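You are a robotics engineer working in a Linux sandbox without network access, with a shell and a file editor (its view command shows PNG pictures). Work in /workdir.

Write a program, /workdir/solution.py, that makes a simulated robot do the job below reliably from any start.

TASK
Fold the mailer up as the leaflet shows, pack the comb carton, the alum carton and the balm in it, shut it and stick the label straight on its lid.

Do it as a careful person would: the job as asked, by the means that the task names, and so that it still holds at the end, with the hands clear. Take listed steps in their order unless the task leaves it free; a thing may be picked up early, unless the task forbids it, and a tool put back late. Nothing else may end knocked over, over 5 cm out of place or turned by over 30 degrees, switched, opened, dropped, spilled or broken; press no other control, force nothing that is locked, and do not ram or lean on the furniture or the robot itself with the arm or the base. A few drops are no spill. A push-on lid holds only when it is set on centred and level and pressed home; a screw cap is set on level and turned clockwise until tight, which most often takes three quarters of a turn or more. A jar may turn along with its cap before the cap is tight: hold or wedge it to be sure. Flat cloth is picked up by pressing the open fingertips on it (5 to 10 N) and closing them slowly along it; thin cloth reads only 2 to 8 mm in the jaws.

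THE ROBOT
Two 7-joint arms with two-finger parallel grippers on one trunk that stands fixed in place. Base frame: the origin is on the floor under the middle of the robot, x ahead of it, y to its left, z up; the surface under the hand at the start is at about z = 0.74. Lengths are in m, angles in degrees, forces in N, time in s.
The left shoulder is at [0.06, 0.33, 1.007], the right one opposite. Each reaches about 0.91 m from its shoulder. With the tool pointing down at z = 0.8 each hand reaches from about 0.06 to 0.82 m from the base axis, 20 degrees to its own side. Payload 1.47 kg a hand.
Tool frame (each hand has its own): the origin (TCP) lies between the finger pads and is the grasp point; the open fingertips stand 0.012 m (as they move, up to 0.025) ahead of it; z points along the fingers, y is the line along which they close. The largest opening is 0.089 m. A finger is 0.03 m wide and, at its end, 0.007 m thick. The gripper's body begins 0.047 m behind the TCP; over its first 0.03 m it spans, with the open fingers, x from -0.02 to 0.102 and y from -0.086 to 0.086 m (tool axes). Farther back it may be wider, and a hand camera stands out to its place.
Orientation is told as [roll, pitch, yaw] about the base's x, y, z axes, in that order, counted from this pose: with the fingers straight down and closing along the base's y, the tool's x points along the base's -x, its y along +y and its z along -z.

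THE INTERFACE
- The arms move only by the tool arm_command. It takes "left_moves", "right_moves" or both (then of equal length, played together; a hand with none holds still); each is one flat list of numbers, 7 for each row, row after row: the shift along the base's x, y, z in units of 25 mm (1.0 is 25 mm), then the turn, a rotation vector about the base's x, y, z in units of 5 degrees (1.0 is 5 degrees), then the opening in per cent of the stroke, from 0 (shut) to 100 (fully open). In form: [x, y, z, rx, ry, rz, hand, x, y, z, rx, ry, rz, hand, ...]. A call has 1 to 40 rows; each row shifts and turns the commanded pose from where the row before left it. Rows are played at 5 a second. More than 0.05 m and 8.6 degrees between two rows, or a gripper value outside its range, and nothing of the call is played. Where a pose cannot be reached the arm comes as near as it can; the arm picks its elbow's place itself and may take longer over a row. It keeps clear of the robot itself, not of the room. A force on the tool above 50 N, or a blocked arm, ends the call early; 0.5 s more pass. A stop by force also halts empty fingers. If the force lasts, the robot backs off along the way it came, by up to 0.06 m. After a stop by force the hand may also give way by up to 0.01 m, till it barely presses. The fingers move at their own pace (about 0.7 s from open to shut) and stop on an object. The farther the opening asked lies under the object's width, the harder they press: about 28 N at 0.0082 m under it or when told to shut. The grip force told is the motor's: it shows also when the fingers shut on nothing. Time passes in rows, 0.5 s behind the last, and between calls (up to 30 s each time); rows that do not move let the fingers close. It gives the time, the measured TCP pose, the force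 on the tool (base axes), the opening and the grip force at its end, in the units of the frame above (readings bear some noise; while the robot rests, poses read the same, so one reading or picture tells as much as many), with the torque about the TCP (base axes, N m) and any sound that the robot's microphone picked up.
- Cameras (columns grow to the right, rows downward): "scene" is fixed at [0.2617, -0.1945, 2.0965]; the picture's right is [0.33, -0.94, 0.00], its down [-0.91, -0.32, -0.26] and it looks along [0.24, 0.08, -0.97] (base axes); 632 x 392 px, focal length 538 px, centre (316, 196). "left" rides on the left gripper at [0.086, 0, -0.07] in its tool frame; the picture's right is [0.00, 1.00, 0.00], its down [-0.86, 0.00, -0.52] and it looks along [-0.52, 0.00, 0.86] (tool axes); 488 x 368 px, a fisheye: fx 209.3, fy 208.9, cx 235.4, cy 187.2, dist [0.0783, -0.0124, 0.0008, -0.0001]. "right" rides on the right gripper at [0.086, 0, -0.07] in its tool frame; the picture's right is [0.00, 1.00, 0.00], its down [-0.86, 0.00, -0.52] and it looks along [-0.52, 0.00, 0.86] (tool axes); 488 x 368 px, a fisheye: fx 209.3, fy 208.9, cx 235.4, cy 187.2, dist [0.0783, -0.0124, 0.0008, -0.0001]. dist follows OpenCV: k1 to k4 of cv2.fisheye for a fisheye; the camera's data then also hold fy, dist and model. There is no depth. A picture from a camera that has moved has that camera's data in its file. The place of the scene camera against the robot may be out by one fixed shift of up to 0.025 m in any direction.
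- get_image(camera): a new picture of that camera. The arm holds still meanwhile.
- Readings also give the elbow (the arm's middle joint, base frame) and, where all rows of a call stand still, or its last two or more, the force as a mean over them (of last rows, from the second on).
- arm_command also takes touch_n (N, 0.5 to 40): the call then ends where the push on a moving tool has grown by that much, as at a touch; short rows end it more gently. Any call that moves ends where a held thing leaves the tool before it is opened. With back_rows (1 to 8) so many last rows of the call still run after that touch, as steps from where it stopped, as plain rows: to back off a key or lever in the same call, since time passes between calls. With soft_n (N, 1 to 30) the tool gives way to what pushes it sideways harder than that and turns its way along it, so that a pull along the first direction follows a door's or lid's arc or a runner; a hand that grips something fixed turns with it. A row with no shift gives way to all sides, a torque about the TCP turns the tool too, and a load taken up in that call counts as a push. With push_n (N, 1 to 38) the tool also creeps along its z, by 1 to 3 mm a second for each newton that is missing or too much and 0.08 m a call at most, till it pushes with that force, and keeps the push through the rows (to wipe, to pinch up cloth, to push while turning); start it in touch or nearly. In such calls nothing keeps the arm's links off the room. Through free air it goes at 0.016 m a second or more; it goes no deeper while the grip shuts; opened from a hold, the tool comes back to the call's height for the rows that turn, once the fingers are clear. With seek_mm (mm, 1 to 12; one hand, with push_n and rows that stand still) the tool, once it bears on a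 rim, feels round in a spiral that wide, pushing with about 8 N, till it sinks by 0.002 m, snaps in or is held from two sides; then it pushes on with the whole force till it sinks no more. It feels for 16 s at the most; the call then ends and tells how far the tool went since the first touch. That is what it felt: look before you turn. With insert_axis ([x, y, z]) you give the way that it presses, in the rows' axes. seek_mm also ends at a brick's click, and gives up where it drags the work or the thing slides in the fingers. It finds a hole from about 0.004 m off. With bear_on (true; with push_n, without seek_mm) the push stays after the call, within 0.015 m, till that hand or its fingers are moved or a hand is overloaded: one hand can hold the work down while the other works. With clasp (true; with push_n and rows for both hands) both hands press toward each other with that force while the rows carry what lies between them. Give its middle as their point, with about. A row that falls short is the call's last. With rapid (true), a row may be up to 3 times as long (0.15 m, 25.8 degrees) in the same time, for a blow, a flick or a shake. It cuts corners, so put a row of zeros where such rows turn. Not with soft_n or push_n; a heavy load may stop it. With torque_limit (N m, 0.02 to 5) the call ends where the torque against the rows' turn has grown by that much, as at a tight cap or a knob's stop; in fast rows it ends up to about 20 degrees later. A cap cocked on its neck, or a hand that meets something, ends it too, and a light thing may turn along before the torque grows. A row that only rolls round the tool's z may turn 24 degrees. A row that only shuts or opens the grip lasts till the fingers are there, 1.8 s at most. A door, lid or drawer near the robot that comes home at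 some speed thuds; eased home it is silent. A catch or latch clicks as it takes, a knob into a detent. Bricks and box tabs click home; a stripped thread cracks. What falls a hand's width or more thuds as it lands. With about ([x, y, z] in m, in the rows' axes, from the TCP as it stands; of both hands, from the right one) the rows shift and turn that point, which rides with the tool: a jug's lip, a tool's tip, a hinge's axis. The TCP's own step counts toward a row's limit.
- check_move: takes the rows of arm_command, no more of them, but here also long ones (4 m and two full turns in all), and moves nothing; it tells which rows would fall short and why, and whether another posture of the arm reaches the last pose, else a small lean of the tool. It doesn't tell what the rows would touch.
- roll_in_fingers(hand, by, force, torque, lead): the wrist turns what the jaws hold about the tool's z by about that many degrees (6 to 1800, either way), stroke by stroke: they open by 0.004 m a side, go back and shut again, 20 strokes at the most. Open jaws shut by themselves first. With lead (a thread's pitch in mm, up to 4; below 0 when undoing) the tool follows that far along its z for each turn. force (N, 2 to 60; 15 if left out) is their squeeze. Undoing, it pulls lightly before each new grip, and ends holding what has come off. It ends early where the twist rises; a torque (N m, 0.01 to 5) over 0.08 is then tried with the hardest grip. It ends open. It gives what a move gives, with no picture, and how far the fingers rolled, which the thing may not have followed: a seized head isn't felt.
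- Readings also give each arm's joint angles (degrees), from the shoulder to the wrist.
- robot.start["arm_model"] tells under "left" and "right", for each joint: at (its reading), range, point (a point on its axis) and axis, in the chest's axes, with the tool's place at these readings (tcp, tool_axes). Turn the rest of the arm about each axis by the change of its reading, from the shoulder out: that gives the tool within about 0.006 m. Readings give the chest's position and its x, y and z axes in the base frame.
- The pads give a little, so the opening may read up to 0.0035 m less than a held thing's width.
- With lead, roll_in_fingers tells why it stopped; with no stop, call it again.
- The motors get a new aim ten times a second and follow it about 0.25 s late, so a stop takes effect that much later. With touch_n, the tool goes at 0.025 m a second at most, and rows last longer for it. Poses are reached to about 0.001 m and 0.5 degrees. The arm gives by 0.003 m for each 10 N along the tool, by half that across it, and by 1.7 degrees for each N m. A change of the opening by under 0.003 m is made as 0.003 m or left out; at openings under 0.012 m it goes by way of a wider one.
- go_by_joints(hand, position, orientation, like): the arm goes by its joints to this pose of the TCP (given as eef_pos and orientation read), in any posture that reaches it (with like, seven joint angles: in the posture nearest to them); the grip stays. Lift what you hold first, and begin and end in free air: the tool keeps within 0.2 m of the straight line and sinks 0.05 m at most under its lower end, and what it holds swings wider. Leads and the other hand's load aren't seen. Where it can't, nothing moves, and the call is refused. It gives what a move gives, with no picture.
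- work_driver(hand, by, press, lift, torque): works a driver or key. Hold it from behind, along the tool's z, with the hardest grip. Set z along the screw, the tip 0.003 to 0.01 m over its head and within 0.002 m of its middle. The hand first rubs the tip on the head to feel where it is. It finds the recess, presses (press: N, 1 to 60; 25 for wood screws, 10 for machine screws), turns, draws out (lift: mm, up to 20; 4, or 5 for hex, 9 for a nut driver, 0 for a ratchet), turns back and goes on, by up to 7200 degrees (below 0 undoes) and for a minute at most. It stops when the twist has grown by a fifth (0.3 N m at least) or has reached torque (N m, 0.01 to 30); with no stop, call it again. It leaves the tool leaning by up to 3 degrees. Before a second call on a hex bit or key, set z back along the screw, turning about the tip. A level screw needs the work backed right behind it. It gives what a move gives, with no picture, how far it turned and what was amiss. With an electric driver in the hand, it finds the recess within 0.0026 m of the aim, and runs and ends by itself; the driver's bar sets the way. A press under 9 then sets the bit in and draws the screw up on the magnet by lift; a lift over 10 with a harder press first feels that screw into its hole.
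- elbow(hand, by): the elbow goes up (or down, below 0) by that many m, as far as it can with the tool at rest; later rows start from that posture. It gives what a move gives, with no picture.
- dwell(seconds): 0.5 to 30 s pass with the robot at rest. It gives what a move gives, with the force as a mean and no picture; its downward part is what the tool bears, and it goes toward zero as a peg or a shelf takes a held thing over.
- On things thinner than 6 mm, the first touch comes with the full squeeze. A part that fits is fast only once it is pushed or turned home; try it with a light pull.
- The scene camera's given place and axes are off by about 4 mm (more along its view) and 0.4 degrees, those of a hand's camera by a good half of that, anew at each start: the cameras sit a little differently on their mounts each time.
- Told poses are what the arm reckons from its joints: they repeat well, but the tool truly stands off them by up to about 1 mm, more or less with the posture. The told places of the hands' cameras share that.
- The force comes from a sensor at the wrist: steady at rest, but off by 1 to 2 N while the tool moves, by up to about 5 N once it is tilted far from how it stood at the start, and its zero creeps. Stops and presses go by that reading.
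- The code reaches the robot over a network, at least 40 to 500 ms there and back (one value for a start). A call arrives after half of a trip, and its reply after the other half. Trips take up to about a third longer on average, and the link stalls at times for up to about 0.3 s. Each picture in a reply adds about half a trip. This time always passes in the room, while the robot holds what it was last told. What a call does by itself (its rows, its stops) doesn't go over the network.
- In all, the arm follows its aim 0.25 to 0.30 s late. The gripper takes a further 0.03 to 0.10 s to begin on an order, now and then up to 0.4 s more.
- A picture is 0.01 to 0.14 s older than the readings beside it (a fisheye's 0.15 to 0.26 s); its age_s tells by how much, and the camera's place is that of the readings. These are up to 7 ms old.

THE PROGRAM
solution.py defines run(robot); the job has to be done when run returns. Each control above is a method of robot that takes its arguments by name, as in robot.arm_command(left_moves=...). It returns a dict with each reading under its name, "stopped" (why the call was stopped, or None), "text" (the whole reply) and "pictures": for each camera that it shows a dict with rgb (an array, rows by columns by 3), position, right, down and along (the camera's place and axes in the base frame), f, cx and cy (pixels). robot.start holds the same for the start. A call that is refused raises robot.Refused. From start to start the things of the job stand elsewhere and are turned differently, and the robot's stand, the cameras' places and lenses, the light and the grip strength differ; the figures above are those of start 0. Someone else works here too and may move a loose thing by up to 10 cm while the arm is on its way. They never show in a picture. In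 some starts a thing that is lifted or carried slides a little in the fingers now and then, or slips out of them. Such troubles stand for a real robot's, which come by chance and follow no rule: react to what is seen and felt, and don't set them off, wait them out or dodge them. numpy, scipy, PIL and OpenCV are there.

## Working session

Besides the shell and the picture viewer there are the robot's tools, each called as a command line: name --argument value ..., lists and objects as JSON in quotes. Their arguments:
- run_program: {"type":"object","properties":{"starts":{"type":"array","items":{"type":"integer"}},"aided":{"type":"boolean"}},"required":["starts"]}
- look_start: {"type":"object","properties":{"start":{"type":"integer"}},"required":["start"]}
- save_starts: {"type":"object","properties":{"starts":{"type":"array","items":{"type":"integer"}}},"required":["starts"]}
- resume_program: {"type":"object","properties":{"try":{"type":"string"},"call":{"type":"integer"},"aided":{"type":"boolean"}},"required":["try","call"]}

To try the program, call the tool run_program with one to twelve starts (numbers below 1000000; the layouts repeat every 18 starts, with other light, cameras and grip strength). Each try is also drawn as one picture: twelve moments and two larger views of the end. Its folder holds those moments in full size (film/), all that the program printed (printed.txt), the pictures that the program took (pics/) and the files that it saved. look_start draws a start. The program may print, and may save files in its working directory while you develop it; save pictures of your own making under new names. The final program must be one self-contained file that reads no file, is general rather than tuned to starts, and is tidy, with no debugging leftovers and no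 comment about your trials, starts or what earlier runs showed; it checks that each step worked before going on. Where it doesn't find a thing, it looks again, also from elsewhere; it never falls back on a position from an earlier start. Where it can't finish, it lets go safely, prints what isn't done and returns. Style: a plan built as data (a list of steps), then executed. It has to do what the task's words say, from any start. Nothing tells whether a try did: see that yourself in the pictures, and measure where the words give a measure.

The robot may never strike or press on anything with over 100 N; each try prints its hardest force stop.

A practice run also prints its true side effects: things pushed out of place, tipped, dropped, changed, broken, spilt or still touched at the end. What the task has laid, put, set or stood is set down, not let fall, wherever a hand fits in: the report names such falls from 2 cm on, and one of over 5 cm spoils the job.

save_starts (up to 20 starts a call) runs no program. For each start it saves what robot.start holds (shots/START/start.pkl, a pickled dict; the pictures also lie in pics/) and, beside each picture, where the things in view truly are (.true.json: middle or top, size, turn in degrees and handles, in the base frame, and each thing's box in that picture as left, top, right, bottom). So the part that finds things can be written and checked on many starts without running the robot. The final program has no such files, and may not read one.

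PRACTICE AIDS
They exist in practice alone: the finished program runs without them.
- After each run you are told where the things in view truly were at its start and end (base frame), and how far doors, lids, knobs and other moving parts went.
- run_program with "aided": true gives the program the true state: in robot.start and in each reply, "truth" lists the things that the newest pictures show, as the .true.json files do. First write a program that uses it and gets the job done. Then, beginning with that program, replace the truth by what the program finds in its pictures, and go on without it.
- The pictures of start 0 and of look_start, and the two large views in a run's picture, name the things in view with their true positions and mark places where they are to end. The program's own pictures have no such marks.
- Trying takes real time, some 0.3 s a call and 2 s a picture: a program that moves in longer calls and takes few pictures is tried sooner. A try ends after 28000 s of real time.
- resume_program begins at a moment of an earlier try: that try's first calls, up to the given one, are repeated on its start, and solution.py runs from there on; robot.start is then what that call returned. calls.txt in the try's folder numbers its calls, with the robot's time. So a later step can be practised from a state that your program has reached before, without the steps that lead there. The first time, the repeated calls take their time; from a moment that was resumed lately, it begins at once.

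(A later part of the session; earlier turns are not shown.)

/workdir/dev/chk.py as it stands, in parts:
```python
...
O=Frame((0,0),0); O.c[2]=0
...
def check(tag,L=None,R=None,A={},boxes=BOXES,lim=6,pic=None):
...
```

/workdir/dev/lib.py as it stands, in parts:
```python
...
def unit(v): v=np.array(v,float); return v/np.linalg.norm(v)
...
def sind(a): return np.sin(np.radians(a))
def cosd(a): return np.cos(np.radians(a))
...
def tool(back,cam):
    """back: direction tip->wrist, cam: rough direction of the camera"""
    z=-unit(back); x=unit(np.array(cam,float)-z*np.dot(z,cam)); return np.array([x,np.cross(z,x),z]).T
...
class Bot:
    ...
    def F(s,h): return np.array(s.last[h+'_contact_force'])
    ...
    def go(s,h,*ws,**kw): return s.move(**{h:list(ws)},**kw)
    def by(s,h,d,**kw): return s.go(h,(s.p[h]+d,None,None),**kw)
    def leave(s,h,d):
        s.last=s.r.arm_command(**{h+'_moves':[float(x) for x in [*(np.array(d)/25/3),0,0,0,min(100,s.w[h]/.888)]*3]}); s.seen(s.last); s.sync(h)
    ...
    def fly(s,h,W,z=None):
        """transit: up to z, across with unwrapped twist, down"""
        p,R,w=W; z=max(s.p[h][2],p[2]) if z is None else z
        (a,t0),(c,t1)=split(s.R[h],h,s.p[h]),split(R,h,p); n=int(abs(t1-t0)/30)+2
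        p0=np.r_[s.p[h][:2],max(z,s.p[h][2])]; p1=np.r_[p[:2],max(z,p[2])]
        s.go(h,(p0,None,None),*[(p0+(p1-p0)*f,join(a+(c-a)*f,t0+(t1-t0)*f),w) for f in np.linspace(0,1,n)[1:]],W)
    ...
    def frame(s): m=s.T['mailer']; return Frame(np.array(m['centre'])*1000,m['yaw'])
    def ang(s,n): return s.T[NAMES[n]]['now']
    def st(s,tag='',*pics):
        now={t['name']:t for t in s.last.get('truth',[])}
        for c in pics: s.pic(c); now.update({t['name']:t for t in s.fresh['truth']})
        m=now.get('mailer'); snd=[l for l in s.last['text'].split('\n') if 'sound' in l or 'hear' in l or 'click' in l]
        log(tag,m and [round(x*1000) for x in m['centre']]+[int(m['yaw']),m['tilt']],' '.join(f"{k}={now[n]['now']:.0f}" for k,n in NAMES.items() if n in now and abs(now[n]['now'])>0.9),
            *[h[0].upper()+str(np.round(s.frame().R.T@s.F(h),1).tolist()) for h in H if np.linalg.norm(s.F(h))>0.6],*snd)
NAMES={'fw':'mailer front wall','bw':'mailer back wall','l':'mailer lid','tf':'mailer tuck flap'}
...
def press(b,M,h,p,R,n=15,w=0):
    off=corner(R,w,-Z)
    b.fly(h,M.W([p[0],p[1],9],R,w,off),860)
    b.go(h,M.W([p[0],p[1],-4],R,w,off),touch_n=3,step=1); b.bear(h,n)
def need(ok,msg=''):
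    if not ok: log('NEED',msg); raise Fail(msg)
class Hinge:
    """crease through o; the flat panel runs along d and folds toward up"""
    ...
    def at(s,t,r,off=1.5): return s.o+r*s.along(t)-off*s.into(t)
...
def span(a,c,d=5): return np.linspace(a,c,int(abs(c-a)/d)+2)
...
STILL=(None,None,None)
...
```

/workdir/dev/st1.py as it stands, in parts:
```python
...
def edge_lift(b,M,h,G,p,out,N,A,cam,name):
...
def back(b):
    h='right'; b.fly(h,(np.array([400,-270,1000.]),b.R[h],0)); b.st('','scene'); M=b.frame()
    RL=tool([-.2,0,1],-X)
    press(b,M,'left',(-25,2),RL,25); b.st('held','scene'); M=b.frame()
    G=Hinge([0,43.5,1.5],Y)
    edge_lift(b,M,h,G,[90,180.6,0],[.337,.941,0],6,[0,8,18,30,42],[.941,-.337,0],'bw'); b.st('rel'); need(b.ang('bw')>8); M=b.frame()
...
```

```bash
cd /workdir; cat dev/st1.py; cat dev/chk.py; cat dev/mk
```

```text
def start(b):
    for h in H: b.home(h)
    b.pic('scene'); M=b.frame(); N=Frame(M.c+[-40,0,0],-92); R=tool(Z,Y); h='left'
    b.fly(h,M.W([0,0,6],R,88),860); b.go(h,*[STILL]*8,push_n=8); b.st('on')
    b.go(h,(b.p[h]+N.c-M.c,rot(Z,N.yaw-M.yaw)@b.R[h],None),step=10,ang=3); b.leave(h,[0,0,30]); b.st('dragged')
def edge_lift(b,M,h,G,p,out,N,A,cam,name):
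    w=50; out=unit(out); R=tool(out*sind(5)+Z*cosd(5),cam); off=np.array([0,w/2*np.sign(R[:,1]@out),0])
    edge=lambda:np.round(M.inv(b.tip(h,off)),1).tolist()
    p=np.array(p,float); b.fly(h,M.W(p+8*out+3*Z,R,w,off),850)
    b.go(h,*[STILL]*8,push_n=4,insert_axis=[0,0,-1]); b.st(f'table {edge()}')
    for k in range(4):
        b.go(h,*[STILL]*6,push_n=N,insert_axis=list(M.R@-out)); b.st(f'push {edge()}')
        if b.F(h)@M.R@out>0.7*N and (np.array(edge())-p)@out<2: break
    for a,c in zip(A,A[1:]):
        b.by(h,M.R@(G.turn(c,p)-G.turn(a,p)),step=4,push_n=N,insert_axis=list(M.R@rot(G.ax,(a+c)/2)@-out)); b.st(f'up {c} {edge()}'); need(b.ang(name)>c/5)
    b.leave(h,M.R@(out*35-Z*5))
def front(b):
    b.pic('scene'); M=b.frame(); h='right'
    RL=tool([-.6,-.06,.8],[0,1,0])
    press(b,M,'left',(-5,33),RL,25); b.st('held','scene'); M=b.frame()
    G=Hinge([32,-43.5,1.5],-Y)
    edge_lift(b,M,h,G,[32,-110,0],-Y,9,[0,12,26,42],X,'fw'); b.st('rel'); need(b.ang('fw')>8); M=b.frame()
    R=tool([0,-sind(35),cosd(35)],X)
    b.go(h,*[M.W(p,R,26,(0,13,0)) for p in [[32,-125,20],[32,-125,6],[32,-107,6]]+[G.at(t,66.5)+[0,4,-6] for t in (20,30,45,60,75)]]); b.st('75')
    b.by(h,M.R@[0,-65,-20]); b.st('rel'); need(b.ang('fw')>25)
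    M=b.frame()
    G=Hinge([45,-43.5,1.5],-Y)
    def W(t): a=np.interp(t,[0,40,90,140],[60,55,15,0]); return shove(M,G,t,57.5,tool([.2,-sind(a),cosd(a)],Y))
    b.fly(h,M.W([40,-125,20],tool([.1,-sind(45),cosd(45)],Y),0,(15,0,0)),860)
    b.go(h,*[W(t) for t in span(30,155)],STILL); b.st('over')
    b.go(h,*[W(t) for t in span(155,75,10)]); b.by(h,[0,0,80]); b.st('rel')
    b.leave('left',[0,0,30]); b.by('left',[0,0,100])
def back(b):
    h='right'; b.fly(h,(np.array([400,-270,1000.]),b.R[h],0)); b.st('','scene'); M=b.frame()
    RL=tool([-.2,0,1],-X)
    press(b,M,'left',(-25,2),RL,25); b.st('held','scene'); M=b.frame()
    G=Hinge([0,43.5,1.5],Y)
    edge_lift(b,M,h,G,[90,180.6,0],[.337,.941,0],6,[0,8,18,30,42],[.941,-.337,0],'bw'); b.st('rel'); need(b.ang('bw')>8); M=b.frame()
def back2(b):
    h='right'; M=b.frame(); G=Hinge([50,43.5,1.5],Y)
    def W(t):
        R=tool(blend(t,[80,125],[[.82,0,.57],[.35,.2,.9]]),[-1,0,1]); r=np.interp(t,[90,125],[168,105])
        return shove(M,G,t,r,R) if t>85 else M.W(G.at(t,r,np.interp(t,[0,40,85],[14,16,8])),R)
    R=W(0)[1]; R=M.R.T@R
    b.fly(h,M.W([100,212,15],R),900); b.go(h,M.W([50,212,15],R)); b.st('under')
    b.go(h,*[W(t) for t in span(12,72)],STILL); b.st('72')
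    b.go(h,*[W(t) for t in span(72,25,10)]); b.st('rel')
    b.leave('left',[0,0,30]); b.by('left',[0,0,70]); M=b.frame()
    press(b,M,'left',(-190,0),tool([-.15,0,1],-X),25,52); b.st('held'); M=b.frame()
    for a,c in ((25,90),(90,120),(120,140),(140,156)):
        b.go(h,*[W(t) for t in span(a,c)],STILL); b.st(f'{c}')
    b.go(h,*[W(t) for t in span(156,100,10)],*[W(t) for t in span(100,70,10)]); b.st('rel')
    b.by(h,M.R@[90,0,0]); b.leave('left',[0,0,30]); b.by('left',[0,0,100]); b.st('done','scene')
"""static offline checks of hand poses given in the mailer frame"""
import os; _d=os.getcwd(); os.chdir('/tmp')
from lib import *
os.chdir(_d)
import geo
O=Frame((0,0),0); O.c[2]=0
ARM={h:geo.Arm(h) for h in H}
def solve(h,W,box):
    F=Frame(box[:2],box[2]); p=F.P(W[0])/1000; R=F.R@W[1]; a=ARM[h]
    sh=np.array([0.06,-0.33*SIDE[h]]); d=p[:2]-R[:2,2]*0.247-sh; az=np.degrees(np.arctan2(d[1],d[0]))
    q=np.array([az,-15,0,115,0,80,0.]); p0,Rq,_,_=a.fk(q); (s0,t0),(s1,t1)=split(Rq,h,p0*1000),split(R,h,p*1000)
    for f in np.linspace(0,1,9)[1:]: q,e=a.ik(p0+(p-p0)*f,join(s0+(s1-s0)*f,t0+(t1-t0)*f),q,30 if f<1 else 60)
    return q,e
def caps(h,q):
    p,R,P,Ax=ARM[h].fk(q); top=p-R[:,2]*0.247; k=P[4]+Ax[4]*np.dot(P[3]-P[4],Ax[4])*0.55
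    seg=[(P[1]-[0,0,.27],P[1],.07),(P[1],P[3],.065),(P[3],k,.06),(k,P[4],.05),(P[4],top,.058),(top+R[:,2]*-.02,p-R[:,2]*0.15,.045)]
    return np.vstack([np.c_[np.linspace(a,b,8),[r]*8] for a,b,r in seg])
BOXES=[(295,-35,-90),(523,6,-90),(313,187,-90),(483,-81,-90)]
def check(tag,L=None,R=None,A={},boxes=BOXES,lim=6,pic=None):
    hs={h:w for h,w in (('left',L),('right',R)) if w}; s=tag+':'
    for h,w in hs.items(): s+=f' {h[0]}'+str({k:(float(d),p) for k,(d,p) in geo.clear(A,w).items() if d<lim}).replace("'","").replace(' ','')
    if len(hs)==2: s+=' gap'+str(geo.hand_gap(L,R)).replace('np.float64','').replace("'","").replace(' ','')
    for b in boxes:
        Q={h:solve(h,w,b) for h,w in hs.items()}; C={h:caps(h,Q[h][0]) for h in hs}; t=''
        for h in hs:
            if Q[h][1]>1e-3: t+=f' {h[0]}IK{Q[h][1]*1000:.0f}'
            low=(C[h][8:,2]-C[h][8:,3]).min()-0.74
            if low<0.09: t+=f' {h[0]}low{low*1000:.0f}'
            m=np.minimum(Q[h][0]-ARM[h].lim[:,0],ARM[h].lim[:,1]-Q[h][0])
            if m.min()<10: t+=f' {h[0]}j{m.argmin()+1}'
        if len(hs)==2:
            a,c=C['left'],C['right']; t+=' a%.0f'%(1000*(np.linalg.norm(a[:,None,:3]-c[None,:,:3],axis=2)-a[:,None,3]-c[None,:,3]).min())
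        s+=' |'+t
    print(s)
    if pic is not None: pic.append(np.hstack([geo.render(A,list(hs.values()),v,300,480) for v in ((-60,30),(0,0),(-90,0),(-90,89))]))
#!/bin/bash
# mk OFFSET stage,stage
cd /workdir/dev; (cat lib.py st[0-9].py; echo "OFFSET=$1; STAGES=[$2]") > ../solution.py; python -m py_compile ../solution.py
```

```bash
cd /workdir; cat dev/geo.py; cat dev/cam.py; cat dev/last; cat runs/021_start17/log.txt | cut -c1-200
```

```text
"""offline geometry: gripper, mailer, arm"""
import numpy as np, cv2, pickle
from scipy.spatial import cKDTree, ConvexHull
from scipy.spatial.transform import Rotation as Rot
def unit(v): v=np.array(v,float); return v/np.linalg.norm(v)
def rot(ax,deg): return Rot.from_rotvec(unit(ax)*np.radians(deg)).as_matrix()
def tipz_mm(w):
    c=(w/2+26-35)/55; return 59.1+55*np.sqrt(1-c*c)+61-150
def box(x,y,z): return np.array([[a,b,c] for a in x for b in y for c in z],float)
def prism(yz,hx): return np.array([[s*hx,y,z] for y,z in yz for s in (-1,1)],float)
def cyl(r,z0,z1): return np.array([[r*np.cos(a),r*np.sin(a),z] for a in np.arange(12)*np.pi/6 for z in (z0,z1)])
def gripper(w):
    h=w/2; zt=tipz_mm(w); q=np.arccos((h-9)/55)-np.arctan2(42.039,35.465)
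    e=np.array([35,-91])+54*np.array([np.cos(q+0.436),np.sin(q+0.436)])
    P={}
    for s,n in ((1,'+'),(-1,'-')):
        m=np.array([1,s,1])
        P['tip'+n]=box((-15,15),(h,h+7),(zt-11,zt))*m
        P['pad'+n]=box((-15,15),(h,h+13),(zt-42,zt-11))*m
        P['link'+n]=prism([(h+1,zt-42),(h+13,zt-42),(h+31,zt-58),(e[0]+2,e[1]+2),(e[0],e[1]-8),(35,-91),(14,-76)],12)*m
    P['body']=np.vstack([box((-21,21),(-51,51),(-47,)),box((-28,28),(-52,52),(-85,)),box((-36,36),(-44,44),(-148,))])
    P['cam']=box((-15,15),(-15,15),(-26,0))@rot([0,1,0],-31).T+[86,0,-70]
    P['stalk']=np.vstack([box((33,35),(-6,6),(-128,-116)),box((88,90),(-6,6),(-92,-80))])
    P['bbox']=box((-57,-30),(-13,13),(-120,-80))
    P['flange']=cyl(40,-150,-290)
    return P
def surf(V,step=4):
    H=ConvexHull(V,qhull_options='QJ'); out=[]
    for a,b,c in V[H.simplices]:
        n=int(max(np.linalg.norm(b-a),np.linalg.norm(c-a),np.linalg.norm(c-b))/step)+1
        i,j=np.meshgrid(np.arange(n+1),np.arange(n+1)); k=i+j<=n
        out.append(a+np.outer(i[k]/n,b-a)+np.outer(j[k]/n,c-a))
    P=np.vstack(out); _,ix=np.unique(np.round(P/step*1.5),axis=0,return_index=True)
    return np.vstack([V,P[ix]])
_C={}
def cloud(w):
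    w=int(round(w))
    if w not in _C:
        G=gripper(w); S=[surf(v,3 if k[:3] in('tip','pad') else 6) for k,v in G.items()]
        _C[w]=(np.vstack(S),np.concatenate([[k]*len(s) for k,s in zip(G,S)]))
    return _C[w]
def mir(p): return [(-u,v) for u,v in p]
EAR=[(80,47),(116,47),(118.5,50),(118.5,92),(95,107),(80,107)]
WING=[(72.2,112),(90,115),(103,122),(116,133),(128,148),(128,167),(72.2,187)]
PANELS={'floor':(None,None,None,[(-83.2,-43.5),(83.2,-43.5),(83.2,43.5),(-83.2,43.5)]),
 'fw':('floor',(0,-43.5),(-1,0),[(-80,-43.5),(80,-43.5),(80,-110),(-80,-110)]),
 'bw':('floor',(0,43.5),(1,0),[(-80,43.5),(80,43.5),(80,108.6),(-80,108.6)]),
 'l':('bw',(0,108.6),(1,0),[(-73,108.6),(73,108.6),(73,193),(-73,193)]),
 'tf':('l',(0,192.1),(1,0),[(-68,192.1),(68,192.1),(68,236),(62,248),(50,253),(-50,253),(-62,248),(-68,236)])}
for s,n in ((1,'r'),(-1,'l')):
    f=lambda p,t=1:[(s*u,t*v) for u,v in p]
    PANELS[n+'fe']=('fw',(s*80,0),(0,-s),f(EAR,-1)); PANELS[n+'be']=('bw',(s*80,0),(0,-s),f(EAR))
    PANELS[n+'lw']=('l',(s*72.2,0),(0,-s),f(WING))
    PANELS[n+'ow']=('floor',(s*83.2,0),(0,-s),f([(83.2,-45),(148.2,-45),(148.2,45),(83.2,45)]))
    PANELS[n+'wt']=(n+'ow',(s*148.2,0),(0,-s),f([(148.2,-41.5),(155.2,-41.5),(155.2,41.5),(148.2,41.5)]))
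    PANELS[n+'iw']=(n+'wt',(s*155.2,0),(0,-s),f([(155.2,-41.5),(218.5,-38.3),(218.5,38.3),(155.2,41.5)]))
def frames(A):
    F={}
    for n,(par,o,ax,poly) in PANELS.items():
        if par is None: F[n]=(np.eye(3),np.zeros(3)); continue
        R=rot([*ax,0],A.get(n,0)); o=np.array([*o,1.5]); Rp,tp=F[par]
        F[n]=(Rp@R,Rp@(o-R@o)+tp)
    return F
def slabs(A):
    return {n:np.array([[u,v,z] for u,v in PANELS[n][3] for z in (0,3)])@R.T+t for n,(R,t) in frames(A).items()}
_EQ={n:ConvexHull(np.array(p[3],float)).equations for n,p in PANELS.items()}
def clear(A,hand):
    """hand=(tcp mm, R, opening mm) in mailer frame -> {panel:(dist,part)}"""
    p,R,w=hand; C,names=cloud(w); W=C@R.T+p; out={}
    i=W[:,2].argmin(); out['table']=(round(W[i,2],1),str(names[i]))
    for n,(Rn,t) in frames(A).items():
        L=(W-t)@Rn; d2=(L[:,:2]@_EQ[n][:,:2].T+_EQ[n][:,2]).max(1); dz=np.abs(L[:,2]-1.5)-1.5
        d=np.where((d2>0)|(dz>0),np.hypot(np.maximum(d2,0),np.maximum(dz,0)),np.maximum(d2,dz)); i=d.argmin()
        out[n]=(round(d[i],1),str(names[i]))
    return out
def hand_gap(a,b):
    (Ca,na),(Cb,nb)=cloud(a[2]),cloud(b[2]); d,j=cKDTree(Ca@a[1].T+a[0]).query(Cb@b[1].T+b[0]); i=d.argmin()
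    return round(d[i],1),str(na[j[i]]),str(nb[i])
def render(A,hands,view=(-60,30),size=420,span=440,centre=(0,20,70)):
    az,el=np.radians(view); f=-np.array([np.cos(el)*np.cos(az),np.cos(el)*np.sin(az),np.sin(el)]); r=unit(np.cross(f,[0,0,1])); d=np.cross(f,r)
    im=np.full((size,size,3),235,np.uint8); zb=np.full((size,size),1e9); S=[(V,(110,160,200)) for V in slabs(A).values()]
    for k,(p,R,w) in enumerate(hands):
        for n,V in gripper(w).items():
            S.append((V@R.T+p,((90,90,90) if n not in('body','flange') else ((230,190,170),(170,230,190))[k])))
    yy,xx=np.mgrid[:size,:size]
    for V,col in S:
        Hh=ConvexHull(V,qhull_options='QJ'); Q=(V-centre)@np.array([r,d,f]).T; Q[:,:2]=Q[:,:2]*size/span+size/2
        for s,e in zip(Hh.simplices,Hh.equations):
            if e[:3]@f>-0.02: continue
            T=Q[s]; x0,y0=np.clip(np.floor(T[:,:2].min(0)).astype(int),0,size); x1,y1=np.clip(np.ceil(T[:,:2].max(0)).astype(int)+1,0,size)
            Mx=np.c_[T[:,:2],np.ones(3)]
            if abs(np.linalg.det(Mx))<1e-3 or x1<=x0 or y1<=y0: continue
            B=np.stack([xx[y0:y1,x0:x1],yy[y0:y1,x0:x1],np.ones((y1-y0,x1-x0))],-1)@np.linalg.inv(Mx)
            z=B@T[:,2]; m=(B.min(-1)>-1e-6)&(z<zb[y0:y1,x0:x1]); zb[y0:y1,x0:x1][m]=z[m]
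            im[y0:y1,x0:x1][m]=np.array(col)*(0.7+0.3*(e[:3]@unit([0.3,-0.5,0.8])))
    ed=(np.abs(cv2.Laplacian(np.minimum(zb,2000),cv2.CV_64F))>4); im[ed]=im[ed]//2
    return im
class Arm:
    def __init__(s,h):
        m=pickle.load(open('/workdir/shots/0/start.pkl','rb'))['arm_model'][h]
        s.at=np.array(m['at']); s.lim=np.array(m['range']); s.pt=np.array(m['point'])+[0,0,1.007]; s.ax=np.array([unit(a) for a in m['axis']])
        s.tcp=np.array(m['tcp'])+[0,0,1.007]; s.R=np.array(m['tool_axes']).T; s.K=[np.cross(np.eye(3),a) for a in s.ax]
    def fk(s,q):
        R=np.eye(3); t=np.zeros(3); P=[]; Ax=[]
        for i in range(7):
            P.append(R@s.pt[i]+t); Ax.append(R@s.ax[i]); a=np.radians(q[i]-s.at[i]); K=s.K[i]; Ri=np.eye(3)+np.sin(a)*K+(1-np.cos(a))*K@K
            t=R@(s.pt[i]-Ri@s.pt[i])+t; R=R@Ri
        return R@s.tcp+t,R@s.R,np.array(P),np.array(Ax)
    def ik(s,p,R,q,it=60):
        q=np.array(q,float); mid=s.lim.mean(1); half=(s.lim[:,1]-s.lim[:,0])/2
        for k in range(it):
            pc,Rc,P,Ax=s.fk(q); e=np.r_[p-pc,0.2*Rot.from_matrix(R@Rc.T).as_rotvec()]
            if np.linalg.norm(e)<2e-4 and k>3: break
            J=np.vstack([np.cross(Ax,pc-P).T,0.2*Ax.T]); Jp=J.T@np.linalg.inv(J@J.T+2e-4*np.eye(6))
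            dq=Jp@e-(np.eye(7)-Jp@J)@(((q-mid)/half)**5)*(0.1 if k<it-15 else 0)
            dq*=min(1,0.25/np.abs(dq).max()); q=np.clip(q+np.degrees(dq),s.lim[:,0]+2,s.lim[:,1]-2)
        return q,np.linalg.norm(e)
import cv2, numpy as np, json
def load(path):
    c=json.load(open(path.replace('.png','.json')))
    for k in ('position','right','down','along','dist'):
        if k in c: c[k]=np.array(c[k])
    c['rgb']=cv2.imread(path)[:,:,::-1].copy(); return c
def project(c,P):
    d=np.asarray(P,float)-c['position']; x,y,z=d@c['right'],d@c['down'],d@c['along']
    if 'dist' in c:
        r=np.hypot(x,y); t=np.arctan2(r,z); k=c['dist']; t2=t*t
        s=t*(1+t2*(k[0]+t2*(k[1]+t2*(k[2]+t2*k[3]))))/np.maximum(r,1e-9)
        return np.stack([c['cx']+c['f']*x*s,c['cy']+c['fy']*y*s],-1)
    return np.stack([c['cx']+c['f']*x/z,c['cy']+c['f']*y/z],-1)
def rays(c,px):
    px=np.asarray(px,float); x=(px[...,0]-c['cx'])/c['f']; y=(px[...,1]-c['cy'])/c.get('fy',c['f'])
    z=np.ones_like(x)
    if 'dist' in c:
        rd=np.hypot(x,y); t=rd.copy(); k=c['dist']
        for _ in range(12):
            t2=t*t; t=rd/(1+t2*(k[0]+t2*(k[1]+t2*(k[2]+t2*k[3]))))
        s=np.sin(t)/np.maximum(rd,1e-9); x,y,z=x*s,y*s,np.cos(t)
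    return x[...,None]*c['right']+y[...,None]*c['down']+z[...,None]*c['along']
def plane(c,o,u,v,ur,vr,res=0.0005):
    U,V=np.meshgrid(np.arange(ur[0],ur[1],res),np.arange(vr[1],vr[0],-res))
    P=np.array(o)+U[...,None]*np.array(u)+V[...,None]*np.array(v)
    m=project(c,P).astype(np.float32)
    return cv2.remap(c['rgb'],m[...,0],m[...,1],cv2.INTER_CUBIC)
def grid(im,ur,vr,res,step=0.02):
    im=im.copy(); ov=im.copy()
    for a in np.arange(np.ceil(ur[0]/step)*step,ur[1],step):
        x=int(round((a-ur[0])/res)); cv2.line(ov,(x,0),(x,im.shape[0]),(255,255,255),1); cv2.putText(im,str(int(round(a*1000))),(x+1,12),0,0.4,(255,255,0),1)
    for a in np.arange(np.ceil(vr[0]/step)*step,vr[1],step):
        y=int(round((vr[1]-a)/res)); cv2.line(ov,(0,y),(im.shape[1],y),(255,255,255),1); cv2.putText(im,str(int(round(a*1000))),(0,y-1),0,0.4,(255,255,0),1)
    return cv2.addWeighted(im,0.75,ov,0.25,0)
def save(p,rgb): cv2.imwrite(p,np.ascontiguousarray(rgb[:,:,::-1]))
#!/bin/bash
d=$(ls -d /workdir/runs/* | tail -${1:-1} | head -1); echo $d; cut -c1-${2:-260} $(find $d -name log.txt)
== start from call 0
on [524, 6, 741, -84, 0]  L[-0.4, -1.8, 7.0]
dragged [496, 5, 742, -88, 0] 
== front from call 7
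held [497, 4, 741, -88, 0]  L[-5.8, -7.9, 24.5] R[0.5, -0.4, -0.5]
table [31.5, -117.5, 0.3] [497, 4, 741, -88, 0]  L[-4.9, -6.9, 24.0] R[1.8, -1.7, 4.1]
push [30.8, -108.9, 0.3] [497, 4, 741, -88, 0]  L[-4.7, -6.5, 23.7] R[-0.1, -3.6, 5.4]
push [30.8, -106.5, 0.2] [497, 4, 741, -88, 0]  L[-4.4, -6.0, 23.5] R[0.5, -8.2, 5.0]
up 12 [32.8, -103.7, 10.0] [500, 3, 743, -87, 2] fw=5 bw=2 L[-3.5, -4.2, 24.1] R[2.0, -6.6, -1.3]
up 26 [33.3, -98.5, 23.3] [502, 3, 744, -87, 3] fw=13 bw=3 L[-2.4, -1.2, 24.4] R[2.0, -11.0, -0.3]
up 42 [33.2, -86.8, 40.8] [503, 3, 742, -87, 0] fw=38 L[-1.9, -0.2, 23.5] R[3.1, -7.9, 0.9]
rel [503, 3, 741, -87, 0] fw=14 L[-1.8, -0.1, 23.8] R[0.4, -0.2, -0.5]
75 [503, 3, 744, -87, 4] fw=70 bw=4 L[-2.2, -0.3, 24.6] R[1.6, -4.4, -0.6]
rel [503, 3, 741, -87, 0] fw=32 L[-1.9, 0.1, 23.7] R[0.9, -0.7, -0.2]
over [503, 2, 741, -87, 0] fw=148 lfe=-29 rfe=-29 L[-1.4, -0.6, 24.8] R[2.6, -9.1, 10.4]
rel [503, 2, 741, -87, 0] fw=77 lfe=-13 rfe=-13 L[-2.5, -1.3, 25.7] R[1.4, -0.3, -0.3]
== back from call 28
 [500, 3, 742, -87, 0] fw=76 lfe=-13 rfe=-13 L[0.1, -1.0, 0.0] R[1.8, -0.7, -0.2]
held [501, 3, 741, -87, 0] fw=76 lfe=-13 rfe=-13 L[-5.3, -7.9, 24.4] R[1.9, -0.3, 0.0]
table [93.4, 191.2, 0.5] [501, 3, 741, -87, 0] fw=76 lfe=-13 rfe=-13 L[-4.7, -7.1, 23.7] R[0.6, 0.2, 3.9]
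push [91.3, 183.7, 1.0] [501, 2, 741, -87, 0] fw=76 lfe=-13 rfe=-13 L[-4.7, -7.0, 23.7] R[0.6, 1.8, 3.0]
push [89.6, 179.5, 1.0] [501, 2, 741, -87, 0] fw=76 lfe=-13 rfe=-13 L[-4.5, -7.1, 24.1] R[-0.3, 6.8, 1.2]
up 8 [89.8, 178.0, 18.2] [501, 2, 741, -87, 0] fw=76 bw=5 l=4 lfe=-13 rfe=-13 rlw=3 L[-4.5, -7.0, 23.7] R[1.0, 6.4, -0.3]
up 18 [90.2, 172.5, 40.5] [501, 2, 741, -87, 0] fw=76 bw=12 l=9 lfe=-13 rfe=-13 rlw=4 L[-4.3, -7.0, 23.6] R[0.7, 5.4, -0.3]
up 30 [90.3, 160.9, 67.2] [501, 2, 741, -87, 0] fw=76 bw=21 l=13 lfe=-13 rfe=-13 rlw=4 L[-4.4, -6.9, 23.8] R[1.7, 5.3, 0.3]
up 42 [90.4, 144.3, 91.0] [501, 2, 741, -87, 0] fw=76 bw=33 l=13 lfe=-13 rfe=-13 rlw=4 L[-4.3, -6.7, 23.3] R[2.7, 5.1, 1.8]
rel [501, 2, 741, -87, 0] fw=76 bw=7 l=-2 lfe=-13 rfe=-13 rlw=1 L[-4.1, -6.8, 23.8] R[0.0, 0.1, -0.7]
NEED 
FAILED at call 43
```

View /workdir/start0/pics/000_scene.png

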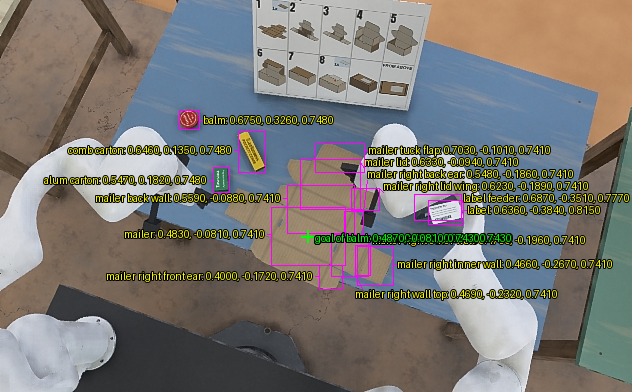

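View /workdir/runs/021_start17/film.png

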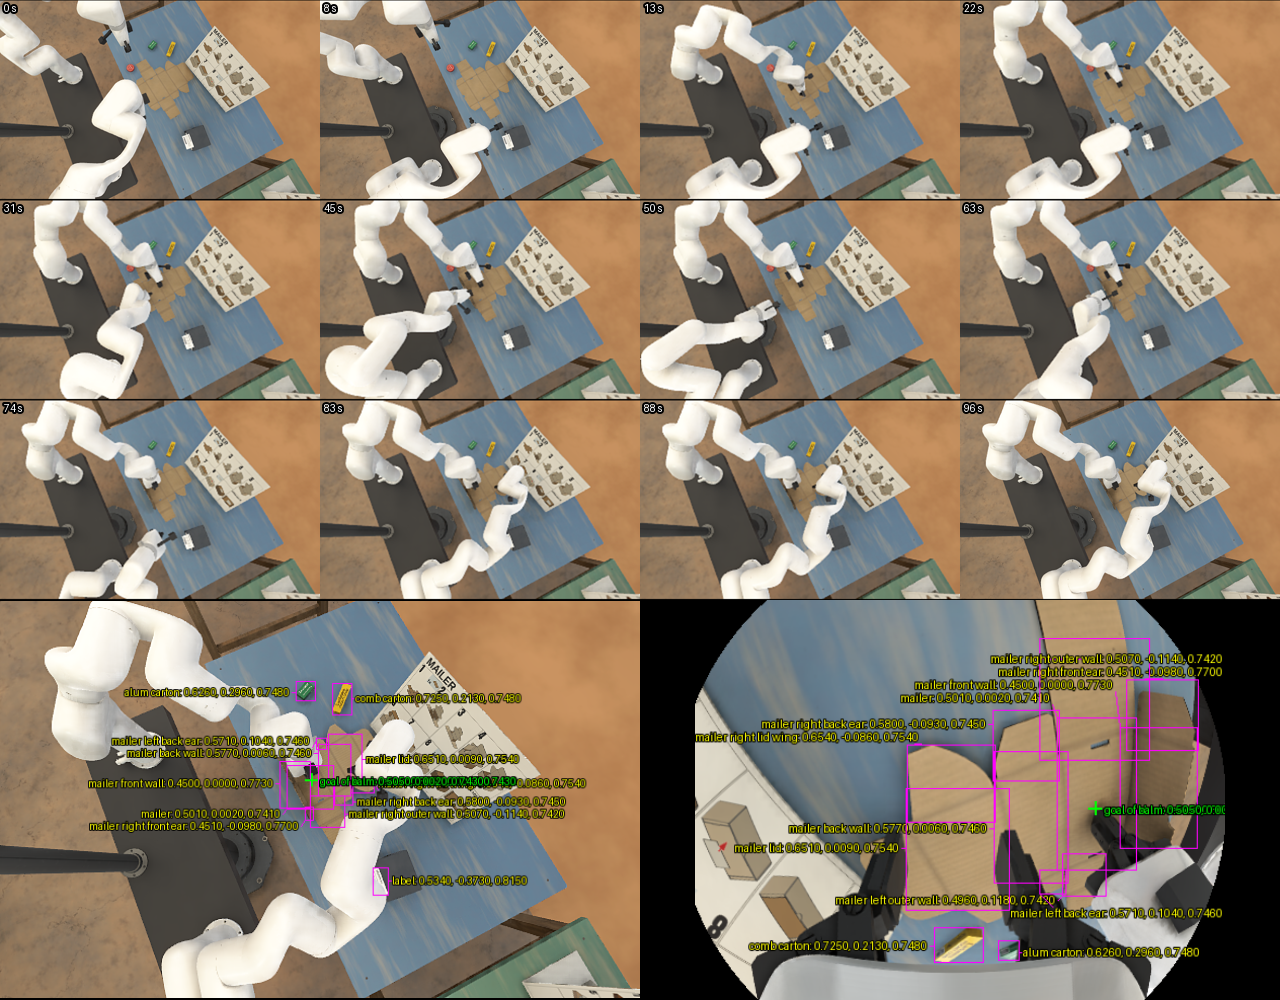

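```bash
cd /workdir/dev; sed -i 's/\[0,8,18,30,42\]/[0,10,25,42,60]/' st1.py; ./mk 28 back,back2
```

```text
(no output)
```

resume_program --try "021_start17" --call 28 --aided true

```text
start 17: the program ran to its end; ended at 105 s after 16 calls; force stops 0; side effects: order box is still touched; order label feed is still touched; picture: runs/022_start17/film.png
truly, at the start (base frame, m): mailer middle [0.523, 0.006, 0.741], turned -84.0 degrees; comb carton middle [0.725, 0.213, 0.748], turned 43.0 degrees; mailer inside top [0.527, 0.006, 0.743], turned -84.0 degrees; alum carton middle [0.626, 0.296, 0.748], turned 26.0 degrees; balm middle [0.421, 0.208, 0.748], turned -79.0 degrees; label middle [0.534, -0.373, 0.815], turned -97.0 degrees; mailer left inner wall middle [0.505, 0.192, 0.741], turned to -0.0 degrees (shut 90.0, open 0.0); mailer left wall top middle [0.508, 0.157, 0.741], turned to -0.0 degrees (shut 90.0, open 0.0); mailer left outer wall middle [0.512, 0.121, 0.741], turned to -0.0 degrees (shut 90.0, open 0.0); mailer left front ear middle [0.44, 0.097, 0.741], turned to -0.0 degrees (shut 90.0, open 0.0); mailer left back ear middle [0.587, 0.112, 0.741], turned to 0.0 degrees (shut 90.0, open 0.0); mailer right front ear middle [0.459, -0.1, 0.741], turned to -0.0 degrees (shut 90.0, open 0.0); mailer front wall middle [0.448, -0.002, 0.741], turned to 0.0 degrees (shut 90.0, open 0.0); mailer left lid wing middle [0.662, 0.116, 0.741], turned to 0.0 degrees (shut 90.0, open 0.0); mailer right outer wall middle [0.535, -0.109, 0.741], turned to -0.0 degrees (shut 90.0, open 0.0); mailer right wall top middle [0.539, -0.145, 0.741], turned to -0.0 degrees (shut 90.0, open 0.0)
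truly, at the end (base frame, m): mailer middle [0.501, 0.002, 0.741], turned -88.0 degrees; comb carton middle [0.725, 0.213, 0.748], turned 43.0 degrees; mailer inside top [0.505, 0.002, 0.743], turned -88.0 degrees; alum carton middle [0.626, 0.296, 0.748], turned 26.0 degrees; balm middle [0.421, 0.208, 0.748], turned -79.0 degrees; label middle [0.534, -0.373, 0.815], turned -97.0 degrees; mailer front wall middle [0.45, 0.0, 0.773], turned to 76.5 degrees (shut 90.0, open 0.0); mailer right lid wing middle [0.651, -0.087, 0.767], turned to 1.3 degrees (shut 90.0, open 0.0); mailer back wall middle [0.576, 0.005, 0.749], turned to 14.0 degrees (shut 90.0, open 0.0); mailer left front ear middle [0.442, 0.098, 0.77], turned to -13.1 degrees (shut 90.0, open 0.0); mailer left outer wall middle [0.496, 0.118, 0.742], turned to 0.1 degrees (shut 90.0, open 0.0); mailer left back ear middle [0.57, 0.104, 0.749], turned to 0.6 degrees (shut 90.0, open 0.0); mailer tuck flap middle [0.717, 0.011, 0.783], turned to 0.0 degrees (shut 90.0, open 0.0); mailer right front ear middle [0.451, -0.098, 0.77], turned to -13.1 degrees (shut 90.0, open 0.0); mailer right outer wall middle [0.506, -0.114, 0.742], turned to 0.0 degrees (shut 90.0, open 0.0); mailer right back ear middle [0.579, -0.094, 0.749], turned to 0.1 degrees (shut 90.0, open 0.0)
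truly, parts that move: mailer left inner wall turns from 90 (shut) to 0 (open) degrees: -0 at the start, -0 to -0 on the way, -0 at the end; mailer left wall top turns from 90 (shut) to 0 (open) degrees: -0 at the start, -0 to -0 on the way, -0 at the end; mailer left outer wall turns from 90 (shut) to 0 (open) degrees: -0 at the start, -0 to 0.8 on the way, 0.1 at the end; mailer left front ear turns from 90 (shut) to 0 (open) degrees: -0 at the start, -29.3 to 0.2 on the way, -13.1 at the end; mailer left back ear turns from 90 (shut) to 0 (open) degrees: 0 at the start, 0 to 0.7 on the way, 0.6 at the end; mailer right front ear turns from 90 (shut) to 0 (open) degrees: -0 at the start, -29.3 to -0 on the way, -13.1 at the end; mailer front wall turns from 90 (shut) to 0 (open) degrees: 0 at the start, 0 to 148 on the way, 76.5 at the end; mailer left lid wing turns from 90 (shut) to 0 (open) degrees: 0 at the start, 0 to 0.1 on the way, 0.1 at the end
```

```bash
cd /workdir; dev/last 1 200
```

```text
/workdir/runs/022_start17
== back from call 28
 [500, 3, 742, -87, 0] fw=76 lfe=-13 rfe=-13 L[0.1, -1.0, 0.0] R[1.8, -0.9, 0.1]
held [500, 3, 741, -87, 0] fw=76 lfe=-13 rfe=-13 L[-5.6, -8.4, 24.6] R[1.9, -0.6, -0.1]
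table [92.3, 187.9, 0.6] [501, 3, 741, -87, 0] fw=76 lfe=-13 rfe=-13 L[-4.9, -7.6, 23.9] R[0.4, -0.3, 3.6]
push [90.4, 182.1, 0.8] [501, 3, 741, -87, 0] fw=76 lfe=-13 rfe=-13 L[-4.9, -7.6, 24.0] R[1.4, 2.2, 4.0]
push [89.8, 179.5, 1.3] [501, 3, 741, -87, 0] fw=76 lfe=-13 rfe=-13 L[-4.8, -7.7, 24.1] R[-0.1, 7.7, 0.8]
up 10 [90.2, 177.5, 22.5] [501, 2, 741, -87, 0] fw=76 bw=6 l=4 lfe=-13 rfe=-13 rlw=4 L[-4.7, -7.7, 23.9] R[0.5, 6.2, -0.3]
up 25 [90.8, 166.5, 56.2] [501, 2, 741, -87, 0] fw=76 bw=17 l=12 lfe=-13 rfe=-13 rlw=4 L[-4.6, -7.5, 23.9] R[1.0, 6.0, 0.1]
up 42 [90.8, 144.7, 91.2] [501, 2, 741, -87, 0] fw=76 bw=32 l=14 lfe=-13 rfe=-13 rlw=4 L[-4.5, -7.4, 23.9] R[2.3, 4.8, 1.6]
up 60 [90.7, 111.7, 119.9] [501, 2, 741, -88, 0] fw=76 bw=51 l=14 lfe=-13 rfe=-13 rlw=4 L[-4.2, -8.1, 25.5] R[2.0, 4.1, 3.1]
rel [501, 2, 741, -88, 0] fw=76 bw=14 lfe=-13 rfe=-13 rlw=1 L[-3.6, -7.8, 25.3]
== back2 from call 43
STOP stopped in row 33 (right hand): the arm was blocked; the commanded pose is now the measured one
  l [504.2, 15.3, 769.3] [0.5, -11.2, -87.4] F [-1.0, 0.5, 2.2] w 0.0 [26.7, 27.7, 6.9, 117.9, 12.1, 28.1, 114.9]
  r [716.5, -111.4, 771.7] [-0.3, 55.4, -88.3] F [1.5, -2.9, 1.4] w 0.0 [145.3, -103.0, -89.9, 67.3, -48.9, 61.9, -75.3]
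FAILED at call 44
```

```bash
cd /workdir; ls runs/022_start17 runs/022_start17/film; tail -5 runs/022_start17/calls.txt | cut -c1-400
```

```text
runs/022_start17:
calls.txt
film
film.png
log.txt
pics
printed.txt
solution.py

runs/022_start17/film:
00_0s.png
01_13s.png
02_20s.png
03_34s.png
04_40s.png
05_57s.png
06_63s.png
07_74s.png
08_76s.png
09_88s.png
10_94s.png
11_105s.png
40 90.7 s arm_command
41 93.6 s arm_command
42 96.4 s arm_command
43 97.7 s arm_command
44 105.3 s arm_command
```

View /workdir/runs/022_start17/film.png

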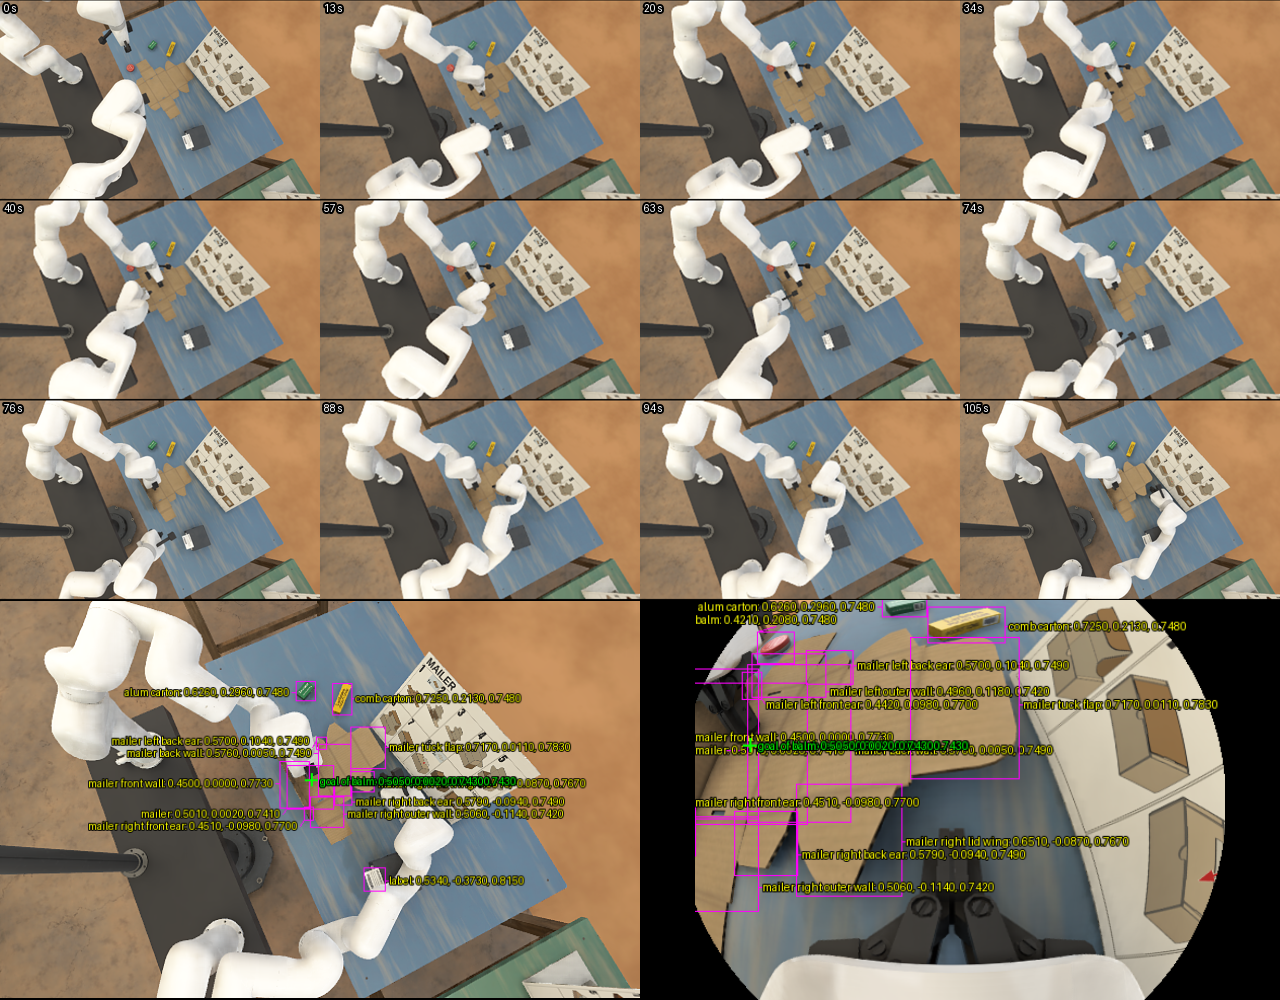

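```bash
cd /workdir/dev; python - <<'E'
import re
s=open('st1.py').read()
s=s[:s.index('def back(b):')]
s=s.replace("def edge_lift(b,M,h,G,p,out,N,A,cam,name):\n    w=50; out=unit(out); R=tool(out*sind(5)+Z*cosd(5),cam);","def edge_lift(b,M,h,G,p,out,N,A,cam,name,lean=0):\n    w=50; out=unit(out); R=tool(out*sind(5)+Z*cosd(5)+unit(cam)*lean,cam);")
s+='''def back(b):
    h='right'; b.fly(h,(np.array([400,-270,1000.]),b.R[h],0)); b.st('','scene'); M=b.frame()
    RL=tool([-.2,0,1],-X)
    press(b,M,'left',(-25,-2),RL,25); b.st('held','scene'); M=b.frame()
    G=Hinge([0,43.5,1.5],Y)
    edge_lift(b,M,h,G,[92,180,0],[.337,.941,0],6,[0,10,25,45,65,82],[.941,-.337,0],'bw',.08); b.st('rel'); need(b.ang('bw')>8)
def back2(b):
    h='right'; G=Hinge([90,43.5,1.5],Y); b.by(h,b.frame().R@[70,0,0])
    b.leave('left',[0,0,30]); b.by('left',[0,0,70]); M=b.frame()
    press(b,M,'left',(-190,0),tool([-.15,0,1],-X),25,52); b.st('held'); M=b.frame()
    R=tool([.2,0,1],[1,.1,0]); off=(-15,25,0); t0=b.ang('bw')
    def W(t):
        p=G.at(t,138)-np.array([13,0,np.interp(t,[t0,85],[34,16])]) if t<88 else G.at(t,122)-[13,0,0]
        return M.W(p,R,50,off)
    p=W(t0); b.fly(h,(p[0]+M.R@[0,14,0],p[1],50),920); b.st('behind')
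    for a,c in ((t0,60),(60,90),(90,120),(120,143)):
        b.go(h,*[W(t) for t in span(a,c)],STILL); b.st(f'{c}')
    b.go(h,*[W(t) for t in span(143,62,10)]); b.st('rel')
    b.by(h,M.R@[70,0,30]); b.leave('left',[0,0,30]); b.by('left',[0,0,100]); b.st('done','scene')
'''
open('st1.py','w').write(s)
s=open('lib.py').read()
s=s.replace("if np.linalg.norm(s.F(h))>0.6],*snd)","if np.linalg.norm(s.F(h))>1.5],'e',*[int(s.last[h+'_elbow'][2]*100) for h in H],*snd)")
open('lib.py','w').write(s)
E
cat > s/t.py <<'E'
from chk import *
G=Hinge([90,43.5,1.5],Y); R=tool([.2,0,1],[1,.1,0]); off=(-15,25,0); t0=30
print(R)
L=O.W([-190,0,3],tool([-.15,0,1],-X),52)
for t in (30,60,85,90,120,143):
    p=G.at(t,138)-np.array([13,0,np.interp(t,[t0,85],[34,16])]) if t<88 else G.at(t,122)-[13,0,0]
    check(str(t),L,O.W(p,R,50,off),dict(fw=77,bw=t,lfe=-13,rfe=-13))
E
./py s/t.py; ./mk 28 back,back2
```

```text
[[ 0.97552109  0.09948402 -0.19611614]
 [ 0.10145419 -0.99484021 -0.        ]
 [-0.19510422 -0.0198968  -0.98058068]]
30: l{table:(0.8,tip+),liw:(-1.4,tip+)} r{rlw:(-1.5,pad+)} gap((260.1),bbox,bbox) | a283 | a286 | a299 | a275
60: l{table:(0.8,tip+),liw:(-1.4,tip+)} r{rlw:(-1.4,pad+)} gap((242.0),bbox,bbox) | a277 | a277 | a274 | a275
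85: l{table:(0.8,tip+),liw:(-1.4,tip+)} r{l:(4.1,tip+),rlw:(-1.4,pad+)} gap((229.7),bbox,tip+) | a260 | a260 | a247 | a260
90: l{table:(0.8,tip+),liw:(-1.4,tip+)} r{l:(4.0,tip+),rlw:(-1.4,tip+)} gap((228.1),bbox,bbox) | a258 | a258 | a242 | a258
120: l{table:(0.8,tip+),liw:(-1.4,tip+)} r{l:(4.0,tip+),rlw:(-1.5,tip+)} gap((217.2),bbox,bbox) | a250 | a250 | a222 | a250
143: l{table:(0.8,tip+),liw:(-1.4,tip+)} r{l:(4.0,tip+),rlw:(-1.4,tip+)} gap((209.9),bbox,bbox) | a250 | a252 | a217 | a252
```

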